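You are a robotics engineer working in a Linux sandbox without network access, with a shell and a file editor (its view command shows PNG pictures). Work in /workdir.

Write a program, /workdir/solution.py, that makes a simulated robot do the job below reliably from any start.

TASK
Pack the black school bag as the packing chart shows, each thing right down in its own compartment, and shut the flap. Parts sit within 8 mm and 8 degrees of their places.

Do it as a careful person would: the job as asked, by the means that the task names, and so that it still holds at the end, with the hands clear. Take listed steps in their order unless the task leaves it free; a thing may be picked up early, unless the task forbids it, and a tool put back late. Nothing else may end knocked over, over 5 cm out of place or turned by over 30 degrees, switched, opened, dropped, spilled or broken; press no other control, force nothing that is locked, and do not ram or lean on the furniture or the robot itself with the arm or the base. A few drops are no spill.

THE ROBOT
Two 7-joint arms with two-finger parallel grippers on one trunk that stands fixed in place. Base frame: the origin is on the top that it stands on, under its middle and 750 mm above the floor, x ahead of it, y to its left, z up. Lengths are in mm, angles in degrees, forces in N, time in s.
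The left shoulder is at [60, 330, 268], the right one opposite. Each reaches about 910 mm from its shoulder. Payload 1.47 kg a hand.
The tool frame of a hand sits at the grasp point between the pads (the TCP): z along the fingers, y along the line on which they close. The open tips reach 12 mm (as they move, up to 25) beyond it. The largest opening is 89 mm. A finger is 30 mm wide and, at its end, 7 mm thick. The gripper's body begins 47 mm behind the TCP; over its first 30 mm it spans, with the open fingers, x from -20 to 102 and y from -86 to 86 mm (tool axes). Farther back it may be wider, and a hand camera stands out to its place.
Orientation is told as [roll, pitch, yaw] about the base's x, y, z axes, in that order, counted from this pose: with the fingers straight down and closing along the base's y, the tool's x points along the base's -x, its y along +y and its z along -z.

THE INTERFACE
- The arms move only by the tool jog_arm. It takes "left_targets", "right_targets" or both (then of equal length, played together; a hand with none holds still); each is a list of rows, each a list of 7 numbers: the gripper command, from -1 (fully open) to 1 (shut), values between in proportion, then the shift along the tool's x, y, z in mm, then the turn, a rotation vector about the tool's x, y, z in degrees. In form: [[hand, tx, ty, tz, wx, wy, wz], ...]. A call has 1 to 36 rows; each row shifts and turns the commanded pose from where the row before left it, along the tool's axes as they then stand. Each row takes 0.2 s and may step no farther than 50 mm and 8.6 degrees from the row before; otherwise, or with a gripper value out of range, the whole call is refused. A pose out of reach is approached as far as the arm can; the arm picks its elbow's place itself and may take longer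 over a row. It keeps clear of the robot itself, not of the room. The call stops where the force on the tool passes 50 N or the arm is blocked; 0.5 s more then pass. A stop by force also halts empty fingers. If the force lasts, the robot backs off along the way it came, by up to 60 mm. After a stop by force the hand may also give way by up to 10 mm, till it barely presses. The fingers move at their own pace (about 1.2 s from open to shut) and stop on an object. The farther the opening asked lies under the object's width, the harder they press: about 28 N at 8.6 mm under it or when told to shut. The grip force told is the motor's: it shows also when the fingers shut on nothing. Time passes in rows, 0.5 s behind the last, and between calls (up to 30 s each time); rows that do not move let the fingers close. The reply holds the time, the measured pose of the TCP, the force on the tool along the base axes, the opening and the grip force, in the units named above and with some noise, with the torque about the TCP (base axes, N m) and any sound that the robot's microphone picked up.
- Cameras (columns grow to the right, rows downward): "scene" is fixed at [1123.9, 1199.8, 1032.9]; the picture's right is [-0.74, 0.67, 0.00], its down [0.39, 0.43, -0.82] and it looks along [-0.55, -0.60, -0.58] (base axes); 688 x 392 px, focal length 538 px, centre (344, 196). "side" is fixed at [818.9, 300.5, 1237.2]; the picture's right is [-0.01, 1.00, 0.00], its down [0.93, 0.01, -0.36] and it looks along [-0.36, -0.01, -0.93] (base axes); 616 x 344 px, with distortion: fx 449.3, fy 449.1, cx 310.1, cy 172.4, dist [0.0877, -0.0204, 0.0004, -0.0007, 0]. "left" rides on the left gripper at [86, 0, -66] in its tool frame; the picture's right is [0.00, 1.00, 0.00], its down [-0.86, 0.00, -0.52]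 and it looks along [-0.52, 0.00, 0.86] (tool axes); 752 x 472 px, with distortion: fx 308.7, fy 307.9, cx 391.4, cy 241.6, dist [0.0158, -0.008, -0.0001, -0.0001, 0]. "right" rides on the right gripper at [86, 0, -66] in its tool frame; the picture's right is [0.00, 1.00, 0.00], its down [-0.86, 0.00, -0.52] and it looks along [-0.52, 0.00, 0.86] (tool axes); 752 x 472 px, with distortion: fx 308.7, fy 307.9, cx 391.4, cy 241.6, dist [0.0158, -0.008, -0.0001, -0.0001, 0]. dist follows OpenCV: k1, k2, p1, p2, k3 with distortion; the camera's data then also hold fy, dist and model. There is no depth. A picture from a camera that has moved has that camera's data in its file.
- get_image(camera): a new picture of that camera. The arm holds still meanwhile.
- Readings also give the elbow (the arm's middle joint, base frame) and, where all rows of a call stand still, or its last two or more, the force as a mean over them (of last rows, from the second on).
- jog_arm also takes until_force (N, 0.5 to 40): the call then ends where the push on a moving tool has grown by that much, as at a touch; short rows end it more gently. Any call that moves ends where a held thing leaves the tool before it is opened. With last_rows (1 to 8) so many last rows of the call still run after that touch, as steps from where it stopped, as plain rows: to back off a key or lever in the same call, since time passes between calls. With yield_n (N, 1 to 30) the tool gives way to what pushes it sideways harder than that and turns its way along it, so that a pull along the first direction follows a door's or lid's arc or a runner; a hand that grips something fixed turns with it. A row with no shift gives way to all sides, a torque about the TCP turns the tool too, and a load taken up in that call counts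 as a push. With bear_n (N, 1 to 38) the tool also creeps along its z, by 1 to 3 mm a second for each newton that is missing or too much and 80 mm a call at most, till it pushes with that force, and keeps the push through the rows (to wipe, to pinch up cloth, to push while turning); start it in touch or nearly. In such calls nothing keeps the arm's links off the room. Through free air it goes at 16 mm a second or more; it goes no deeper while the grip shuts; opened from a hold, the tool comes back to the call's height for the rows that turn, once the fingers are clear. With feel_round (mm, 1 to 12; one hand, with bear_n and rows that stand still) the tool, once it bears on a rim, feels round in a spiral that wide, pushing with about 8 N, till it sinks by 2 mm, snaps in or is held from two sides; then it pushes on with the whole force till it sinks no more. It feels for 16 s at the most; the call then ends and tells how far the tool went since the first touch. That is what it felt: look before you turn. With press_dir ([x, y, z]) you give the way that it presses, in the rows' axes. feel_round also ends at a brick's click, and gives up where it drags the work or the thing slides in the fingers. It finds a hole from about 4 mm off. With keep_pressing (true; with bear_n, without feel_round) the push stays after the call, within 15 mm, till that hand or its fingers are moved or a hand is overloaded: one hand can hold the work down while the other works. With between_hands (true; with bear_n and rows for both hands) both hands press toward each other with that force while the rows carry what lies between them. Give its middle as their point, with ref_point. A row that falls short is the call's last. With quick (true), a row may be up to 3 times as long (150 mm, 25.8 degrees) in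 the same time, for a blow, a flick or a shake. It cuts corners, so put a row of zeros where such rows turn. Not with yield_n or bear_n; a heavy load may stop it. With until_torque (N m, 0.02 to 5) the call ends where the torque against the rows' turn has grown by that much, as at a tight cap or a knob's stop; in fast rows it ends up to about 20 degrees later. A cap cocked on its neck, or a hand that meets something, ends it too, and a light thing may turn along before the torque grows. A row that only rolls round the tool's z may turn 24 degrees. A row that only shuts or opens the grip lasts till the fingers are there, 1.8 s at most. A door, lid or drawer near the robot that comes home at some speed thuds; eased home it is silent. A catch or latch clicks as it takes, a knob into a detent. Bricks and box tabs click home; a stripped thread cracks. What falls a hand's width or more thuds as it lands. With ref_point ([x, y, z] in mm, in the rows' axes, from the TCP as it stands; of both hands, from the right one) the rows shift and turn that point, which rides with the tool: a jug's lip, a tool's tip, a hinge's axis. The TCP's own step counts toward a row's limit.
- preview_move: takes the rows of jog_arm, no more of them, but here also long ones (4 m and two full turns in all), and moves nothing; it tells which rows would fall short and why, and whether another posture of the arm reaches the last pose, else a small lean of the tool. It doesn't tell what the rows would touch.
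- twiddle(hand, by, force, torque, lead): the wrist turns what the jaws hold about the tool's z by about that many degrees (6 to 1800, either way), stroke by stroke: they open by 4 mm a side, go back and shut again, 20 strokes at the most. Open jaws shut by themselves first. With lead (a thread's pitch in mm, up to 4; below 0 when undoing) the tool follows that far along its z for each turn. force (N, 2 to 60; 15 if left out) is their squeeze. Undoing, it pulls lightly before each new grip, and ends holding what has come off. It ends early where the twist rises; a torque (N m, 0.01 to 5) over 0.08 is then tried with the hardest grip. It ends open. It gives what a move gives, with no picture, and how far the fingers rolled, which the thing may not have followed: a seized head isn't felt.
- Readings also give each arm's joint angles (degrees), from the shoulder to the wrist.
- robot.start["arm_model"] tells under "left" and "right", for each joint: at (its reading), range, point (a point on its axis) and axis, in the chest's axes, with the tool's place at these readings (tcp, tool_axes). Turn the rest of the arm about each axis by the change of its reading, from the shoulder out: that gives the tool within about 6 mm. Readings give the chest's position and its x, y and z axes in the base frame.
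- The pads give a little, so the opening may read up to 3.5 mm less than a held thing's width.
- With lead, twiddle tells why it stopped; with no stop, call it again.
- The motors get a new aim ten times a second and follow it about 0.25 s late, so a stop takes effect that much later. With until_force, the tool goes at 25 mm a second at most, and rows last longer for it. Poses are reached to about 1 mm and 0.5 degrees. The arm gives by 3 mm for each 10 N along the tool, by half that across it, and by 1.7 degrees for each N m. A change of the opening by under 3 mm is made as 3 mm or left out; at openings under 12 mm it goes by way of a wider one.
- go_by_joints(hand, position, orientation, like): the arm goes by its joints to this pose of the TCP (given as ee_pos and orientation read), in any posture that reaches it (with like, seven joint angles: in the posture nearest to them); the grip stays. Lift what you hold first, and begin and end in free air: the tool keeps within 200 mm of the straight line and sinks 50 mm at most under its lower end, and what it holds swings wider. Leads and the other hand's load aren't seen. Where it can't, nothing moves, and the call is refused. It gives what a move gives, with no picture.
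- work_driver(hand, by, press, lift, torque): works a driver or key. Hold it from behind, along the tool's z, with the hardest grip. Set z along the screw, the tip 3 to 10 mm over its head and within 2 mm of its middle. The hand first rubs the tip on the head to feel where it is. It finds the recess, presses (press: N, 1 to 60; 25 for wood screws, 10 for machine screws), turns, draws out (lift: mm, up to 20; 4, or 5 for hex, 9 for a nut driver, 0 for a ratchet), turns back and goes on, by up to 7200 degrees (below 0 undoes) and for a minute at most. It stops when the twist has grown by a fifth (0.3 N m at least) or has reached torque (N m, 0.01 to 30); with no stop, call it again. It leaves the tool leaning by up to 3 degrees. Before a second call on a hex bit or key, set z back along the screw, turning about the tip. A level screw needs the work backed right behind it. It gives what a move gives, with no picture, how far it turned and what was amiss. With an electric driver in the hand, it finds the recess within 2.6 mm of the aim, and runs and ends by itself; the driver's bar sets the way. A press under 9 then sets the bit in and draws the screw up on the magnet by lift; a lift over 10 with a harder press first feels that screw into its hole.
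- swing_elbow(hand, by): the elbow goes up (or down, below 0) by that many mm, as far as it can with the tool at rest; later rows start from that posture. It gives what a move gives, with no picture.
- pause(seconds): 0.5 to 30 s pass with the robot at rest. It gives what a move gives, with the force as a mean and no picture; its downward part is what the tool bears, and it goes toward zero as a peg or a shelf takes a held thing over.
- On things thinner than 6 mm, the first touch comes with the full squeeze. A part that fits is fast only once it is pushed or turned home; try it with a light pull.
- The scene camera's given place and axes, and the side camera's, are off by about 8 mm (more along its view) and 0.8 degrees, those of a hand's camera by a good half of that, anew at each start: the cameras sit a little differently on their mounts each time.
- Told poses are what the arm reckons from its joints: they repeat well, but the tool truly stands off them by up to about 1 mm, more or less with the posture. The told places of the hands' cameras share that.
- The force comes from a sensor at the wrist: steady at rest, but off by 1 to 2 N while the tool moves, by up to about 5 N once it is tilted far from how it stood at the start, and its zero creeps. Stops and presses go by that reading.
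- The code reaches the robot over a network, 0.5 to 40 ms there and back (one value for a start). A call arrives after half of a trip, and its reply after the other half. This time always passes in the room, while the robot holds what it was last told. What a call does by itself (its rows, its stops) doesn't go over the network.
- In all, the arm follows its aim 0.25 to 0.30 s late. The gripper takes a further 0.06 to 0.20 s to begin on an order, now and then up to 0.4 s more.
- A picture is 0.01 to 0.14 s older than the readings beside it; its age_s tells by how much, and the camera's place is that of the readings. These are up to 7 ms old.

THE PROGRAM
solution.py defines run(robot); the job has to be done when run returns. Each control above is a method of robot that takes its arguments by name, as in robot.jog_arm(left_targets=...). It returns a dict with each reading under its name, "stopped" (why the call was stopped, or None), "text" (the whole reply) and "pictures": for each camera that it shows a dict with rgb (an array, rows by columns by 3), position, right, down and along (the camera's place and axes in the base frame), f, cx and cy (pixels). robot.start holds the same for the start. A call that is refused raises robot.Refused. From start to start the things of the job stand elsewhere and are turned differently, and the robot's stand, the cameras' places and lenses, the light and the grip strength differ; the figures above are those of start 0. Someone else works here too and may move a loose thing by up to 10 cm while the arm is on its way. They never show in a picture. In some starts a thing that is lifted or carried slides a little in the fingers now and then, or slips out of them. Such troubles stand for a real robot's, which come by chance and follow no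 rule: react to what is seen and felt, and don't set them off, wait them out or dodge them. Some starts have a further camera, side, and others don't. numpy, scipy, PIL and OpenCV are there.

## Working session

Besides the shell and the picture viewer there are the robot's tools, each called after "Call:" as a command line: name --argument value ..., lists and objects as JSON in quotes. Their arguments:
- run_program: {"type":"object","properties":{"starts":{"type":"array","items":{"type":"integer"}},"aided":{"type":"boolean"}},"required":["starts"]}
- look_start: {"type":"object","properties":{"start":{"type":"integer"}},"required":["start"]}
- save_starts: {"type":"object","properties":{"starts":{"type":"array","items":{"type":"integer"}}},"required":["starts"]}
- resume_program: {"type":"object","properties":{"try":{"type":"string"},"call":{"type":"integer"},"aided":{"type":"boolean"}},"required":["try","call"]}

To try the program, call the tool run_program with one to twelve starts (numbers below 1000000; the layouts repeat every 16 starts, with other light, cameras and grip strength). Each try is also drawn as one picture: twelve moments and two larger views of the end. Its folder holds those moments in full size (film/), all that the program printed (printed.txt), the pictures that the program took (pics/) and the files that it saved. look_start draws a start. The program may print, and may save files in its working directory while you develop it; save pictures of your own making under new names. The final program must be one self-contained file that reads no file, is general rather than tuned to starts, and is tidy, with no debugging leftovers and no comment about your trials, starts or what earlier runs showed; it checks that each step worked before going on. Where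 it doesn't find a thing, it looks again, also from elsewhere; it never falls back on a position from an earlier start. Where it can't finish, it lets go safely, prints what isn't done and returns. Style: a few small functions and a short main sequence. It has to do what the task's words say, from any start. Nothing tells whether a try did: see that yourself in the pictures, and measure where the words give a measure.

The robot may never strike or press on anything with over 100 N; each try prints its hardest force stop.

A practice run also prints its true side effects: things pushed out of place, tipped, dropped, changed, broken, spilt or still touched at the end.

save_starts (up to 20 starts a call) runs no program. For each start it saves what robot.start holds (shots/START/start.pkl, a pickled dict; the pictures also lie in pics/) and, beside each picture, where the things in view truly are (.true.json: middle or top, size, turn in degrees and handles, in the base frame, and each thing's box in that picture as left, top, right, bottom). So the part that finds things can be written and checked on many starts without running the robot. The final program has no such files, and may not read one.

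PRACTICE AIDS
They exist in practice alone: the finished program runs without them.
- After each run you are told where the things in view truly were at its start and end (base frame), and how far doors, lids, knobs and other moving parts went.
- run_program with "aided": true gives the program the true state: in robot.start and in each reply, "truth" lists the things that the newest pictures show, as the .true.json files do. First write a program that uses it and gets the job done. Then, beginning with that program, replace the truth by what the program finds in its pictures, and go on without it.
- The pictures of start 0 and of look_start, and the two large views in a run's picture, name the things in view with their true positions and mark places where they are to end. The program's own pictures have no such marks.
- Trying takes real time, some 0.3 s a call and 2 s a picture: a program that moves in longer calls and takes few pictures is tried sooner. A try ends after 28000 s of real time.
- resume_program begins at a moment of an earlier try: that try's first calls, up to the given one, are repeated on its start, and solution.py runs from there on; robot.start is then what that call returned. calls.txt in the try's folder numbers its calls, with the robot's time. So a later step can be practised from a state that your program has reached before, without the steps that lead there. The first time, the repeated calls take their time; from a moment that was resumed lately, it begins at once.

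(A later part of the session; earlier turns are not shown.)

```bash
cd /workdir && cat mk.sh && wc -l dev/*.py && sh mk.sh && wc -l solution.py && cat dev/p5_job.py
```

```text
cd /workdir; cat dev/p1_geo.py dev/p2_models.py dev/p3_vision.py dev/p4_arm.py dev/p5_job.py dev/dbg.py > solution.py; python -c "import ast;ast.parse(open('solution.py').read())"
  177 dev/arm_old.py
   42 dev/base.py
   73 dev/dbg.py
   28 dev/e1.py
   33 dev/e2.py
   21 dev/e3.py
    9 dev/e4.py
   20 dev/e5.py
   12 dev/e6.py
  142 dev/p1_geo.py
  186 dev/p2_models.py
  245 dev/p3_vision.py
  174 dev/p4_arm.py
  408 dev/p5_job.py
 1570 total
1228 solution.py

# ---------------------------------------------------------------- finding ways and things

class Scene:
    """The arms and what is known of the things on the desk."""

    def __init__(self, robot):
        self.robot = robot
        self.left, self.right = Arm(robot, "left"), Arm(robot, "right")
        self.bag, self.items = Bag(), make_items()
        self.flap = Flap(self.bag)
        self.things, self.packed = [self.bag, self.flap] + self.items, []

    def other(self, arm):
        return self.right if arm is self.left else self.left

    def nearer(self, point):
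        return self.left if point[1] > (self.bag.pose.p[1] if self.bag.pose else 0) else self.right

    def place(self, item):
        return self.bag.pose @ item.place

    def holds(self, item):
        """Whether the thing was last seen right down in its compartment."""
        if not item.pose:
            return False
        seat = self.place(item).inv() @ item.pose
        return norm(seat.p) < 7 and abs(seat.R[2, 2]) > np.cos(np.radians(6))

    def obstacles(self, arm, *but):
        other = self.other(arm)
        known = [thing.solids() for thing in self.things if thing.pose and thing not in (arm.load, *but)]
        return np.vstack([ROOM, other.links(other.q), other.hand(), *known] + [UNSEEN] * (not self.bag.pose))

    def picture(self, arm):
        other = self.other(arm)
        blockers = np.vstack([solids(arm.pose, hand_boxes(arm.gap)[:-1], 2.0), other.hand(), other.links(other.q)])
        return View(self.robot.get_image(camera=arm.side)["pictures"][arm.side], arm.mount, blockers)

    def starts(self, arm, routes, gap, *but):
        """The postures from which the arm can follow these routes (poses and a tag), each with the room that it leaves."""
        obstacles = self.obstacles(arm, *but)
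        for goals, tag in routes:
            poses = arm.path(goals[0], goals, 50, 12)
            if all(clearance(solids(pose, hand_boxes(min(gap, FULL_GAP))), obstacles) > 1 for pose in poses):
                rooms = ((arm.room_along(q, poses, obstacles), q) for q in arm.postures(poses[0]))
                yield from ((room, q, goals[0], tag) for room, q in rooms if room > 0)

    def enter(self, arm, routes, gap, *but):
        """Swing to the start of the first route that leaves ample room, or else the most; gives its tag."""
        obstacles, options = self.obstacles(arm), []
        for room, q, pose, tag in self.starts(arm, routes, gap, *but):
            for way in ([q], [arm.lifted(arm.q), arm.lifted(q), q]):
                legs = [arm.room_swinging(a, b, obstacles) for a, b in zip([arm.q] + way, way)]
                options.append((min(room, *legs) - len(way), way, pose, tag))
                if min(legs) > min(room, 28):
                    break
            if options[-1][0] > 26:
                break
        for room, way, pose, tag in sorted(options, key=lambda option: -option[0])[:3]:
            if room > 0 and all(arm.swing(arm.chain(q)[0], q) for q in way[:-1]) and arm.swing(pose, way[-1]):
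                return tag
        raise Trouble(f"the {arm.side} arm finds no free way")

    def face(self, arm, target, azimuth, elevation, distance):
        """Bring the hand's camera to where it sees the target from about that side."""
        changes = product((0, 50, 110), (0, 12), (0, 15, -15, 35, -35))
        self.enter(arm, [([viewpoint(target, azimuth + a, elevation + e, distance + d)], None) for d, e, a in changes], FULL_GAP)

    def look(self, arm, *where):
        self.face(arm, *where)
        return self.picture(arm)

    def watch(self, arm):
        """Put this hand where it sees the bag's mouth and leaves it free for the other."""
        if not (arm.post and arm.post.near(arm.pose, 2, 2)):
            self.face(arm, self.bag.pose @ (10, 0, 215), self.bag.pose.yaw - 48 * arm.sense, 28, 330)
            arm.post = arm.pose

    def track_bag(self, views):
        """Keep up with the bag and what is in it, in case it has been moved."""
        seen = follow(views, self.bag, self.things, grid((30, 2), (30, 2), 0, 0, 0, (6, 1)), self.bag.unmoved) > 0.25
        if not (seen or recognise(views, self.bag, self.things)):
            raise Trouble("the bag is not where it was seen")
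        for item in self.packed:
            item.pose = self.place(item)


def find_bag(scene):
    """Look down on the desk from one side after another till the bag is found."""
    for arm, *where in ((scene.left, -80, 88, 440), (scene.left, 0, 88, 440), (scene.right, -90, 58, 470), (scene.left, 80, 88, 440)):
        if recognise([scene.look(arm, np.array([370, 200, 100]), *where)], scene.bag, scene.things):
            return
    raise Trouble("the bag was not found")


def calibrate(scene):
    """Learn from pictures of the bag how the hand cameras sit on their mounts."""
    bag, views = scene.bag, []
    for arm, sides in ((scene.left, ((-90, 82), (0, 70), (90, 75))), (scene.right, ((-90, 70), (-20, 78), (90, 88)))):
        arm.mount = Mount()
        for azimuth, elevation in sides:
            views.append(scene.look(arm, bag.pose @ (20, -30 * arm.sense, 120), bag.pose.yaw + azimuth, elevation, 290))
            line_up(views[-1], bag, scene.things)
        scene.watch(arm)
    fit(views, {bag: bag.freedom}, scene.things, calibrate=True)
    if support(views, bag, scene.things) < 0.55:
        raise Trouble("the pictures of the bag do not agree")


def look_round(scene, target, distance, turned=0):
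    """Two pictures of a spot on the desk, from the front and from the side."""
    arm = scene.nearer(target)
    scene.watch(scene.other(arm))
    arm.open_to(FULL_GAP)
    return [scene.look(arm, target, turned + azimuth, elevation, distance) for azimuth, elevation in ((0, 68), (-90 * arm.sense, 82))]


def survey(scene):
    """Find the bag and get a first idea of where the things stand beside it."""
    for arm in (scene.left, scene.right):
        arm.rise(420)
    find_bag(scene)
    calibrate(scene)
    for turned, side in product((0, 40), (Y, -Y)):
        if not all(item.pose for item in scene.items):
            views = look_round(scene, scene.bag.pose.p + 320 * side + (40, 0, 100), 330, turned)
            for item in scene.items:
                item.pose or recognise(views, item, scene.things)


def find(scene, item):
    """Look for the thing where it was last seen, then all over the desk; gives close pictures of it."""
    for turned, y in [(0, None), *product((0, 40), (520, -120, 280, 100))]:
        if item.pose if y is None else recognise(look_round(scene, np.array([380, y, 100]), 340, turned), item, scene.things):
            views = look_round(scene, item.pose.at_height(min(165, item.top)).p, 260, turned)
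            if recognise(views, item, scene.things):
                return views
    item.pose = None
    raise Trouble(f"the {item.name} was not found")


# ---------------------------------------------------------------- handling the things

CARRY_HEIGHT = 200.0        # of the bottom of a carried thing
ENTRY_HEIGHT = 136.0        # of its bottom, just over the dividers
GRIP_DEPTH = 20.0


class Hold:
    """A thing between the fingers; grip is the tool's pose in the thing's frame. After trouble it is put back."""

    def __init__(self, scene, arm, item, width):
        self.scene, self.arm, self.item, self.width, self.origin = scene, arm, item, width, item.pose
        arm.open_to(0)
        arm.load, self.grip = item, item.pose.inv() @ arm.pose
        self.check()

    def __enter__(self):
        return self

    def __exit__(self, *trouble):
        if self.arm.load:
            self.carry(aloft(self.item, self.item.pose), aloft(self.item, self.origin))
            self.set_down(self.origin)

    def let_go(self, slack):
        self.arm.load = None
        self.arm.open_to(self.width + slack)

    def check(self):
        arm = self.arm
        if abs(arm.gap + 1 - self.width) > 4 or "left the tool" in str(arm.stopped):
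            self.let_go(14)
            arm.rise(400)
            raise Trouble(f"the {self.item.name} is not in the fingers")
        self.item.pose = arm.pose @ self.grip.inv()

    def carry(self, *goals, **options):
        """Take the thing through these poses; tells whether it got there."""
        reached = self.arm.move(*[goal @ self.grip for goal in goals], **options)
        self.check()
        return reached

    def regard(self, with_bag=True):
        """See anew how the thing hangs in the fingers and where the bag stands."""
        scene, item, axes = self.scene, self.item, self.arm.pose.R
        views = [scene.picture(scene.other(self.arm)), scene.picture(self.arm)]
        sliding = give(3, 0.5, 3, 0.3, 2, 0.3, axes=axes)
        follow(views, item, scene.things, grid((24, 2), 0, (20, 2), 0, (15, 1.5), 0), sliding, axes)
        if with_bag:
            scene.track_bag(views)
            fit(views, {item: sliding, scene.bag: scene.bag.unmoved}, scene.things, spreads=(1, 1))
        self.grip = item.pose.inv() @ self.arm.pose

    def set_down(self, pose):
        """Lower the thing onto this place till it bears, and let go."""
        self.carry(pose.raised(15), step=5, until_force=5)
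        self.carry(self.item.pose.raised(-30), step=2, until_force=3)
        self.let_go(18)
        self.arm.move(self.arm.aim @ Pose(-Z * 60), step=20)
        self.arm.rise(330)


def take(scene, arm, item, views, grip, width):
    """Come down on the thing from over it, looking on the way whether it is still there, and grip it."""
    arm.open_to(width + 20)
    for height in (GRIP_DEPTH + 25, 0):
        views = views + [scene.picture(arm)]
        follow(views[-1:], item, scene.things, grid((4, 1), (4, 1), 0, 0, 0, 0), item.freedom)
        there = support(views[-1:], item, scene.things) > 0.25
        fit(views, {item: item.freedom}, scene.things)
        goal = (item.pose @ grip).raised(height)
        if not (there and (arm.move(goal) if height else arm.feel(goal))):
            arm.rise(330)
            raise Trouble(f"the {item.name} is not where it was seen")
    return Hold(scene, arm, item, width)


def stand_up(scene, arm, item, views):
    """Take a lying thing by its top end and stand it on the other, within the place where it lay."""
    lying = item.pose
    up = lying.R[2] if item.round else np.round(lying.R[2])
    across = np.cross(up, Z)
    width = item.width if item.round else abs(across) @ item.size

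    def ways_to_it():
        for lean in np.radians((22, 18, 14, 10, 7, 30)):
            fingers = -np.sin(lean) * Z - np.cos(lean) * up
            tips = Pose(Z * (item.size[2] / 2 - 26) - up * 3, np.array([np.cross(across, fingers), across, fingers]).T)
            grip = tips @ Pose(-Z * tip_reach(width))
            if any(start[0] > 12 for start in scene.starts(arm, ways_down(grip), width + 18, item)):
                yield [lying.raised(height) @ grip for height in (130, 0, 290)], grip

    def ways_down(grip):
        for shift, yaw in product((45, 0, -45), (-45, -60, 135, -70, 120, -90, 90, -135, 45, 180, 0)):
            standing = Pose(lying @ (Z * shift), turn(Z * yaw) @ np.array([up, -across, Z])).at_height(5 + item.size[2] / 2)
            if clearance(solids(standing, item.boxes), scene.obstacles(arm, item)[1:]) > 25:
                hand = standing @ grip
                yield [hand.raised(200), hand, hand @ Pose(-Z * 60), (hand @ Pose(-Z * 60)).at_height(330)], standing
    if width > FULL_GAP - 6:
        raise Trouble(f"the {item.name} lies too flat to be gripped")
    with take(scene, arm, item, views, scene.enter(arm, ways_to_it(), width + 20, item), width) as hold:
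        hold.carry(lying.raised(290), step=25)
        standing = scene.enter(arm, ways_down(hold.grip), width + 18)
        hold.carry(standing.raised(60))
        hold.regard(with_bag=False)
        hold.set_down(standing)


def aloft(item, pose):
    return pose.at_height(CARRY_HEIGHT + item.size[2] / 2)


def way_to_bag(scene, item):
    """The poses by which a thing that is lifted comes over its compartment: from the side, to pass the flap."""
    place = scene.place(item)
    beside = (place.inv() @ item.pose).p[1]
    return [aloft(item, pose) for pose in (item.pose, place @ Pose(Y * 0.75 * beside), place)]


def release_height(scene, arm, item, grip):
    """How far over its place the thing has to be let go, for the fingers to stay clear."""
    hand, obstacles = scene.place(item) @ grip, scene.obstacles(arm, item)
    return next((h for h in range(90) if clearance(solids(hand.raised(h), hand_boxes(item.width + 7)), obstacles) > 2.5), 90)


def pick(scene, arm, item, views):
    """Take the upright thing by its top."""
    def routes():
        for lean, yaw in product((0, 14, -14, 27, -27), (0, 180, 90, -90) if item.round else (-90, 90)):
            grip = hand_pose(Z * (item.size[2] / 2 - GRIP_DEPTH), yaw, lean) @ Pose(-Z * tip_reach(item.width))
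            released = scene.place(item).raised(release_height(scene, arm, item, grip) + 1)
            yield [pose @ grip for pose in (item.pose.raised(110), item.pose, *way_to_bag(scene, item), released)], grip
    return take(scene, arm, item, views, scene.enter(arm, routes(), item.width + 7, item), item.width)


def lower(scene, hold, aside):
    """Feel the held thing down into its compartment; tells whether it went in."""
    item = hold.item

    def over(bottom):
        return (scene.place(item) @ Pose(aside)).at_height(bottom + item.size[2] / 2)
    hold.regard()
    hold.carry(over(CARRY_HEIGHT - 10))
    if not hold.carry(over(ENTRY_HEIGHT), step=5, until_force=5):
        return False
    hold.regard()
    last = scene.place(item).raised(release_height(scene, hold.arm, item, hold.grip) or -2)
    for goal, step in ((over(ENTRY_HEIGHT - 8), 3), (over(ENTRY_HEIGHT - 42), 2.5), (last, 5)):
        if not hold.carry(goal, step=step, until_force=5):
            break
    return item.pose.p[2] < last.p[2] + 12


def insert(scene, hold):
    """Bring the held thing into its compartment and let go."""
    arm, item = hold.arm, hold.item
    way = way_to_bag(scene, item)
    hold.carry(item.pose.raised(60), step=15)
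    hold.carry(*way)
    for aside in ((0, 0, 0), (0, 0, 0), (1.5, 0, 0), (-1.5, 0, 0), (0, 2, 0), (0, -2, 0)):
        if lower(scene, hold, aside):
            hold.let_go(7)
            arm.move(arm.aim.raised(40), step=10)
            arm.rise(330)
            arm.open_to(FULL_GAP)
            return
        hold.carry(aloft(item, item.pose), step=10)
    raise Trouble(f"the {item.name} does not go into its compartment")


def seated(scene, arm, item):
    """Look whether the thing has gone right down."""
    views = [scene.picture(scene.other(arm)), scene.picture(arm)]
    scene.track_bag(views)
    item.pose = scene.place(item)
    steps, play = grid((4, 1), (6, 1.5), (30, 2), 0, 0, 0), give(2, 2, 3, 1, 1, 1)
    return follow(views, item, scene.things, steps, play, scene.bag.pose.R) > 0.35 and scene.holds(item)


def pack(scene, item):
    """Find the thing, stand it up if it lies, and put it into its compartment."""
    views = find(scene, item)
    if abs(item.pose.R[2, 2]) < 0.9:
        stand_up(scene, scene.nearer(item.pose.p), item, views)
        views = find(scene, item)
    if item.pose.R[2, 2] < 0.9:
        raise Trouble(f"the {item.name} does not stand")
    if not scene.holds(item):
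        arm = scene.nearer(item.pose.p)
        scene.watch(scene.other(arm))
        with pick(scene, arm, item, views) as hold:
            insert(scene, hold)
        if not seated(scene, arm, item):
            raise Trouble(f"the {item.name} is not seen down in its compartment")
    scene.packed.append(item)


def flap_is_open(scene):
    scene.watch(scene.left)
    view, flap = scene.picture(scene.left), scene.flap
    flap.angle = OPEN
    seen = coverage([view], [likeness(view.colour, flap.colours)], flap.pose.p[None], *flap.marks(flap.pose.R))[0] > 0.4
    flap.angle = OPEN * seen
    return seen


def lead_flap(scene):
    """Take the flap's right edge loosely between the fingers, lead it down and slip out from under it."""
    arm, bag = scene.right, scene.bag

    def routes():
        for lean, radius in product((-45, -39, -33, -28), (80, 70)):
            corners = [HINGE + turn(-Y * angle) @ (radius, -145, 0) - 3 * Z for angle in np.linspace(OPEN + 7, 30, 7)]
            held = [bag.pose @ hand_pose(corner, 90, lean) @ Pose((15, 0, -tip_reach(FULL_GAP))) for corner in corners]
            beside = [pose.shifted(bag.pose.R @ (0, -35, 0)) for pose in held]
            yield [beside[0].raised(120), beside[0], *held, beside[-1]], [beside[0], *held]
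    arm.open_to(FULL_GAP)
    beside, *held = scene.enter(arm, routes(), FULL_GAP, scene.flap)
    if arm.move(beside):
        arm.move(*held, step=8, until_force=10)
        arm.move(arm.aim.shifted(bag.pose.R @ (0, -35, 0)), step=10)
    arm.rise(350)


def press_flap(scene):
    """Press lightly on the flap; tells whether it lies right down."""
    arm, tips = scene.right, tip_reach(0)
    spots = [scene.bag.pose @ hand_pose((65, -70, HINGE[2] + tips + 1.5), yaw) for yaw in (90, -90, 0, 180)]
    arm.open_to(0)
    spot = scene.enter(arm, [([pose.raised(110), pose.raised(5)], pose) for pose in spots], 0)
    arm.feel(spot.raised(-6), force=8)
    down = arm.pose.p[2] < spot.p[2] + 3
    arm.rise(330)
    return down


def shut_flap(scene):
    """Bring the flap down, and make sure that its catch has taken."""
    scene.right.heard.clear()
    if flap_is_open(scene):
        lead_flap(scene)
    if flap_is_open(scene) or not ("click" in str(scene.right.heard) or press_flap(scene)):
        raise Trouble("the flap is not shut")


def attempt(step, *arguments):
    """Try a step a few times; tells whether it worked."""
    for _ in range(3):
        try:
            step(*arguments)
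            return True
        except Trouble as trouble:
            print(f"{step.__name__}: {trouble}")
    return False


def run(robot):
    scene = Scene(robot)
    if not attempt(survey, scene):
        return print("Not done: nothing is packed.")
    for item in scene.items * 2:
        item in scene.packed or attempt(pack, scene, item)
    unpacked = [item.name for item in scene.items if item not in scene.packed]
    if unpacked:
        return print("Not done: the flap is open, and not packed are:", ", ".join(unpacked))
    print("Done." if attempt(shut_flap, scene) else "Not done: the flap is not shut.")
```

```bash
cd /workdir && cat dev/p1_geo.py dev/p2_models.py
```

```text
"""Packs the school bag as its chart shows and shuts the flap.

Things are found by fitting models of their edges to the pictures of the hand cameras.
Lengths are in mm and angles in degrees. A thing's own x is its thickness, toward the front.
"""
from itertools import islice, product

import cv2
import numpy as np
from numpy.linalg import norm
from scipy.spatial.transform import Rotation

X, Y, Z = np.eye(3)
DOWN = np.diag([-1.0, 1.0, -1.0])       # the tool's axes at orientation zero
FULL_GAP = 89.0


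class Trouble(Exception):
    """A step did not work."""


# ---------------------------------------------------------------- geometry

def unit(v):
    return v / (norm(v, axis=-1, keepdims=True) + 1e-12)


def turn(degrees):
    """The rotation matrix of a rotation vector."""
    return cv2.Rodrigues(np.radians(np.asarray(degrees, float)))[0]


def turn_of(R):
    return Rotation.from_matrix(R).as_rotvec(degrees=True)


def wrap(angle):
    return (angle + 180.0) % 360.0 - 180.0


def grid(*spans):
    """All combinations of values, each axis given as (reach either way, spacing) or 0."""
    axes = [np.arange(-(s[0] // s[1]), s[0] // s[1] + 1) * s[1] if s else [0.0] for s in spans]
    return np.stack(np.meshgrid(*axes, indexing="ij"), -1).reshape(-1, len(spans)).astype(np.float32)


def twice(R):
    """The rotation as it acts on six-vectors of shift and turn."""
    return np.kron(np.eye(2), R)


def give(*spreads, axes=np.eye(3)):
    """The information matrix of a pose that may shift and turn by so much along these axes."""
    return twice(axes) @ np.diag(np.array(spreads, float) ** -2) @ twice(axes).T


class Pose:
    """A rigid placement; `a @ b` chains poses or maps points."""

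    def __init__(self, p=(0, 0, 0), R=np.eye(3)):
        self.p, self.R = np.array(p, float), np.array(R, float)

    def __matmul__(self, other):
        if isinstance(other, Pose):
            return Pose(self @ other.p, self.R @ other.R)
        return np.asarray(other, float) @ self.R.T + self.p

    def inv(self):
        return Pose(-self.R.T @ self.p, self.R.T)

    def shifted(self, by):
        return Pose(self.p + by, self.R)

    def raised(self, by):
        return self.shifted(Z * by)

    def at_height(self, z):
        return self.raised(z - self.p[2])

    def nudged(self, step):
        """Shifted and turned along its own axes by a six-vector."""
        return self @ Pose(step[:3], turn(step[3:]))

    def moved(self, step):
        """Shifted and turned along the base's axes by a six-vector."""
        return Pose(self.p + step[:3], turn(step[3:]) @ self.R)

    def step_to(self, other):
        rel = self.inv() @ other
        return np.r_[rel.p, turn_of(rel.R)]

    def near(self, other, distance, angle):
        step = self.step_to(other)
        return norm(step[:3]) < distance and norm(step[3:]) < angle

    @property
    def yaw(self):
        return np.degrees(np.arctan2(-self.R[0, 1], self.R[1, 1]))


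def hand_pose(p, yaw, lean=0.0):
    """Fingers down at this yaw; lean tips the camera toward looking straight down."""
    return Pose(p, turn(Z * yaw) @ turn(Y * lean) @ DOWN)


def solids(pose, boxes, radius=0.0):
    """Boxes (low and high corner) as rows of centre, three axes, half size and a padding radius."""
    boxes = np.array(boxes, float).reshape(-1, 2, 3)
    return np.c_[pose @ boxes.mean(1), np.tile(pose.R.T.ravel(), (len(boxes), 1)),
                 abs(boxes[:, 1] - boxes[:, 0]) / 2, radius * np.ones(len(boxes))]


def balls(centres, radii):
    return solids(Pose(), np.stack([centres, centres], 1), np.array(radii))


def clearance(a, b):
    """A lower bound of the least distance between two sets of solids."""
    apart = a[:, None, :3] - b[:, :3]
    axes_a, axes_b = a[:, 3:12].reshape(-1, 3, 3), b[:, 3:12].reshape(-1, 3, 3)
    local = np.einsum("ijk,jak->ija", apart, axes_b)
    outside = local - np.clip(local, -b[:, 12:15], b[:, 12:15])
    rough = norm(outside, axis=2) - (norm(a[:, 12:15], axis=1) + a[:, 15])[:, None] - b[:, 15]
    i, j = np.nonzero(rough < 60)
    if not len(i):
        return 60.0
    A, B = axes_a[i], axes_b[j]
    ways = unit(np.concatenate([A, B, np.cross(A[:, :, None], B[:, None]).reshape(-1, 9, 3), outside[i, j, None] @ B], 1))
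    gaps = (abs(ways @ apart[i, j, :, None]) - abs(ways @ A.swapaxes(1, 2)) @ a[i, 12:15, None]
            - abs(ways @ B.swapaxes(1, 2)) @ b[j, 12:15, None])[..., 0]
    return min(60.0, (gaps.max(1) - a[i, 15] - b[j, 15]).min())


def hidden(eye, points, blockers):
    """Which points lie behind one of these solids."""
    axes, half = blockers[:, 3:12].reshape(-1, 3, 3), blockers[:, 12:15] + blockers[:, 15:]
    origin = np.einsum("jak,jk->ja", axes, eye - blockers[:, :3])
    rays = ((points - eye) @ axes.reshape(-1, 3).T).reshape(len(points), len(axes), 3) + 1e-9
    enter, leave = (-half * np.sign(rays) - origin) / rays, (half * np.sign(rays) - origin) / rays
    enter, leave = enter.max(2), leave.min(2)
    return ((enter < leave) & (enter > 0) & (enter < 1)).any(1)


# ---------------------------------------------------------------- models of the things

HINGE, OPEN = np.array([-59, 0, 177]), 150      # the flap's axis in the bag, and how far it opens
BLACK = [(-0.03, blue, light) for blue in (0.04, 0.1) for light in (-0.8, -1.2, -1.7, -2.2, -2.8)]


def edge(a, b, face, other_face, rounding=0.0, shade=0.0):
    """Samples along an edge; shade tells whether `face` is lighter (1) or darker (-1) than what lies past it."""
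    a, b = np.array(a, float), np.array(b, float)
    count = max(1, int(norm(b - a) / 5))
    points = a + np.outer(np.arange(count) + 0.5, b - a) / count
    return np.c_[points, np.tile(np.r_[unit(b - a), face, other_face, rounding, shade], (count, 1))]


def box_edges(low, high, rounding=0.0, only=None, shade=0.0):
    """The edges of a box; `only` lists the pairs of faces whose edges are wanted."""
    middle, half = (np.array(high) + low) / 2, (np.array(high) - low) / 2 - rounding
    pairs = only or [(s * a, t * b) for a, b in ((Z, X), (Z, Y), (X, Y)) for s, t in product((1, -1), repeat=2)]
    ends = [(middle + (a + b) * half, np.cross(a, b) * half) for a, b in pairs]
    return np.vstack([edge(at - along, at + along, a, b, rounding, shade) for (at, along), (a, b) in zip(ends, pairs)])


def tube_edges(radius, low, high, rounding):
    """The sides and rims of a cylinder round z."""
    rows = [edge(Z * (low + rounding), Z * (high - rounding), a, b, radius) for a, b in product((X, -X), (Y, -Y))]
    for angle, (z, cap) in product(range(0, 360, 12), ((low + rounding, -Z), (high - rounding, Z))):
        out, along, _ = turn(Z * angle).T
        at = out * (radius - rounding) + Z * z
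        rows.append(edge(at - along, at + along, cap, out, rounding))
    return np.vstack(rows)


class Thing:
    """A rigid model: its edges, the boxes round it, the boxes that hide its own far edges, its colours and its pose.

    A colour is log(red / green), log(blue / green) and log(brightness), all against those of the desk.
    Its telling colours are those that it is searched by; they cover about its share of it.
    """
    pose, share = None, 1.0

    def __init__(self, name, edges, boxes, colours, inset=0.5):
        self.name, self.edges, self.boxes = name, np.vstack(edges), np.sort(np.array(boxes, float), axis=1)
        self.core = self.boxes + [[inset], [-inset]]
        self.colours = self.telling = np.array(colours, np.float32)

    def solids(self, padding=0.0):
        return solids(self.pose, self.boxes, padding)


class Item(Thing):
    """One of the things to pack; place is the middle of its compartment's floor in the bag."""
    freedom = give(5, 5, 2, 0.5, 0.5, 3)

    def __init__(self, name, size, place, colours, rounding=0.0):
        self.size = np.array(size, float)
        half = self.size / 2
        super().__init__(name, [box_edges(-half, half, rounding)], [(-half, half)], colours, 0.5 + 0.3 * rounding)
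        self.place = Pose(place).raised(half[2])
        self.width, self.round = self.size[0], False
        ways = np.eye(3), np.array([-Z, -X, Y]).T, np.array([X, -Z, Y]).T
        self.rests = [Pose(Z * (5 + abs(R[2]) @ half), R) for R in ways]
        self.inside = grid(*[(1, 0.5)] * 3) * (half - 3)

    @property
    def top(self):
        return self.pose.p[2] + abs(self.pose.R[2]) @ self.size / 2

    def marks(self, R):
        """Points that show in its colours from above, when it is turned by R, and their weights."""
        points = self.inside @ R.T
        points = points[points[:, 2] > points[:, 2].max() - 1]
        return points, np.full(len(points), 1 / len(points) / self.share)


def make_flask():
    flask = Item("teal flask", (55, 55, 156), (-25, 119.3, 6), [(-0.88, 0.07, -0.45), (-0.62, 0.03, -0.5), (-0.38, 0, -0.5)])
    flask.edges = np.vstack([tube_edges(27.3, -78, 42.5, 3.5), tube_edges(20.7, 48.7, 77.6, 2.7)])
    flask.core = np.array([((-19, -19, -77), (19, 19, 42)), ((-14, -14, 42), (14, 14, 76))])
    flask.inside = np.array([turn(Z * angle) @ (24.5, 0, z) for angle in range(0, 360, 30) for z in (-60, -35, -10, 15, 42)])
    flask.rests[2] = Pose(R=turn(Z * 180)) @ flask.rests[1]
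    flask.boxes = np.array([((-27.5, -16, -78), (27.5, 16, 46)), ((-16, -27.5, -78), (16, 27.5, 46)), ((-19, -19, 46), (19, 19, 78))])
    flask.width, flask.round, flask.share = 41.5, True, 0.6
    return flask


def make_pencil_case():
    flowers = [(0.52, 0.12, 0.1), (-0.26, -0.2, 0.1), (-0.13, 0.27, 0.15), (-0.18, 0.06, 0.15)]
    case = Item("flowered pencil case", (32, 54, 158), (30, 119.3, 6), flowers + [(0.23, -0.18, 0.15), (0.12, -0.53, 0.15)], 7)
    case.telling, case.share = case.colours[:len(flowers)], 0.4
    case.inside = grid((12, 6), (21, 7), (72, 8))
    return case


def make_document_case():
    case = Item("document case", (18, 228, 162), (-44, -32.8, 6), [(-0.03, 0.14, 0.15)], 2)
    paper = np.array([5, 105, 73.5])
    case.edges = np.vstack([case.edges, box_edges(-paper, paper)])
    case.core = np.array([(0.5 - paper, paper - 0.5), ((-7, -30, 75), (7, 30, 79))])
    return case


def make_items():
    """The things in the order in which they are packed, so that none is in the way of the fingers later."""
    return [make_flask(),
            Item("red dictionary", (32, 140, 100), (56, -78, 40), [(0.92, -0.03, -0.7)]),
            make_pencil_case(),
            Item("pencil tin", (24, 82, 160), (56.3, 41.3, 6), [(-0.22, 0.52, -0.75), (-0.13, 0.4, -0.45)], 4),
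            Item("green exercise book", (7, 226, 144), (22.5, -32.8, 6), [(-0.55, -0.38, -0.3)]),
            Item("beige reading book", (17, 226, 150), (0.5, -32.8, 6), [(0.06, -0.18, 0.1)]),
            Item("white magazine", (7, 226, 156), (-21.5, -32.8, 6), [(-0.02, 0.08, 0.35)]),
            make_document_case()]


class Bag(Thing):
    """The bag without its flap: x to its front, the origin under its middle. It stands, or lies back on its open flap."""
    freedom, unmoved = give(20, 20, 0.01, 0.01, 0.01, 5), give(1, 1, 0.01, 0.01, 0.01, 0.3)
    rests = Pose(), Pose(Z * 59.4, turn(-Y * 64))

    def __init__(self):
        back, front, right, left = (Z, -X), (Z, X), (Z, -Y), (Z, Y)
        dividers = [((x - 3.1, -150, 0), (x + 3.1, 84.5, top), [back, front, right])
                    for x, top in ((-30, 124), (-13, 119), (14, 114), (31, 109))]
        dividers += [((-55, 84.5, 0), (78, 88.7, 115), [right, left]),
                     ((4.9, 88.7, 0), (11.1, 150, 110), [back, front, left]),
                     ((49, 88.7, 0), (78, 150, 100), [back, left]),
                     ((34, -6, 0), (78, -1.8, 105), [right, left]),
                     ((34, -1.8, 0), (41.4, 84.5, 105), [front]),
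                     ((71.2, -1.8, 0), (78, 84.5, 105), [back]),
                     ((34, -150, 0), (78, -6, 40.3), [right])]
        edges = [box_edges(low, high, only=sides, shade=1) for low, high, sides in dividers]
        walls = [((-59, -150, 0), (-55, 150, 174)), ((78, -150, 0), (82, 150, 117))]
        for side in (Y, -Y):
            walls.append((side * 150 - X * 59, side * 154 + (82, 0, 172)))
            edges += [edge(side * 154 + (-54, 0, 173), side * 154 + (76, 0, 173), *faces, 1.5, 1)
                      for faces in ((Z, -side), (-side, -Z))]
            edges += [edge(side * 154 - X * 55, side * 154 + X * 78, side, -Z, shade=-1)]
        pocket = ((82, -115, 20), (94.5, 115, 90))
        super().__init__("school bag", edges, walls + [d[:2] for d in dividers] + [pocket], BLACK)

    def marks(self, R):
        """Points of it and its open flap, which show black, and with negative weights points just beside them."""
        section = [(70, 20), (70, 100), (60, 130), (0, 165), (-50, 170), (-90, 195), (-130, 218), (-175, 245), (-155, 300)]
        within = [(x, y, z) for x, z in section for y in (-143, -128, -60, 60, 128, 143)]
        beside = [(x, y, z) for x, z in section[2:] for y in (-168, 168)] + [(125, y, 20) for y in (-140, -70, 0, 70, 140)]
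        return (within + beside) @ R.T, np.r_[[1 / len(within)] * len(within), [-0.6 / len(beside)] * len(beside)]


class Flap(Thing):
    """The bag's flap, the origin on its hinge; shut, it runs along x and its lip hangs down in front."""

    def __init__(self, bag):
        panel, lip = ((0, -155, -1.5), (147, 155, 1.5)), ((143.5, -155, -80), (147, 155, 0))
        edges = [box_edges(*panel, only=list(product((Z, -Z), (Y, -Y))), shade=-1),
                 box_edges(*lip, only=list(product((X, -X), (Y, -Y))), shade=-1)]
        super().__init__("flap", edges, [panel, lip, ((147, -17, -74), (165, 17, -50))], BLACK)
        self.bag, self.angle = bag, OPEN

    @property
    def pose(self):
        return self.bag.pose and self.bag.pose @ Pose(HINGE, turn(-Y * self.angle))

    def marks(self, R):
        points = grid((20, 20), (120, 30), 0) + (115, 0, 0)
        return points @ R.T, np.full(len(points), 1 / len(points))


def tip_reach(gap):
    """How far the finger tips reach beyond the TCP at this opening."""
    return np.sqrt(55.0 ** 2 - (gap / 2 - 9) ** 2) - 30.0


def hand_boxes(gap):
    tip, inner = tip_reach(gap), gap / 2
    fingers = [((-15, s * inner, tip - end), (15, s * (inner + thick), tip - begin))
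               for s in (1, -1) for begin, end, thick in ((0, 8, 7), (8, 45, 13), (42, tip + 80, max(42, 60 - inner)))]
    return fingers + [((-20, -52, -80), (20, 52, -55)), ((-38, -52, -160), (38, 52, -68)), ((38, -30, -115), (102, 30, -47))]


# The desk top, the wall, the post between the arms and the corner where the chart stands.
ROOM = np.vstack([solids(Pose(), [((-240, -400, -40), (560, 1400, 0)), ((-300, -1000, 0), (-240, 1400, 1200))]),
                  solids(Pose((30, 10, 0), turn(-14 * Y)), ((-45, -45, 0), (45, 45, 900))),
                  solids(Pose((215, 440, 0), turn(-26 * Y)), ((-150, 0, 0), (0, 500, 322)))])

# Where the bag and its flap may be, as long as it has not been seen.
UNSEEN = solids(Pose(), ((135, -150, 0), (560, 800, 330)))
```

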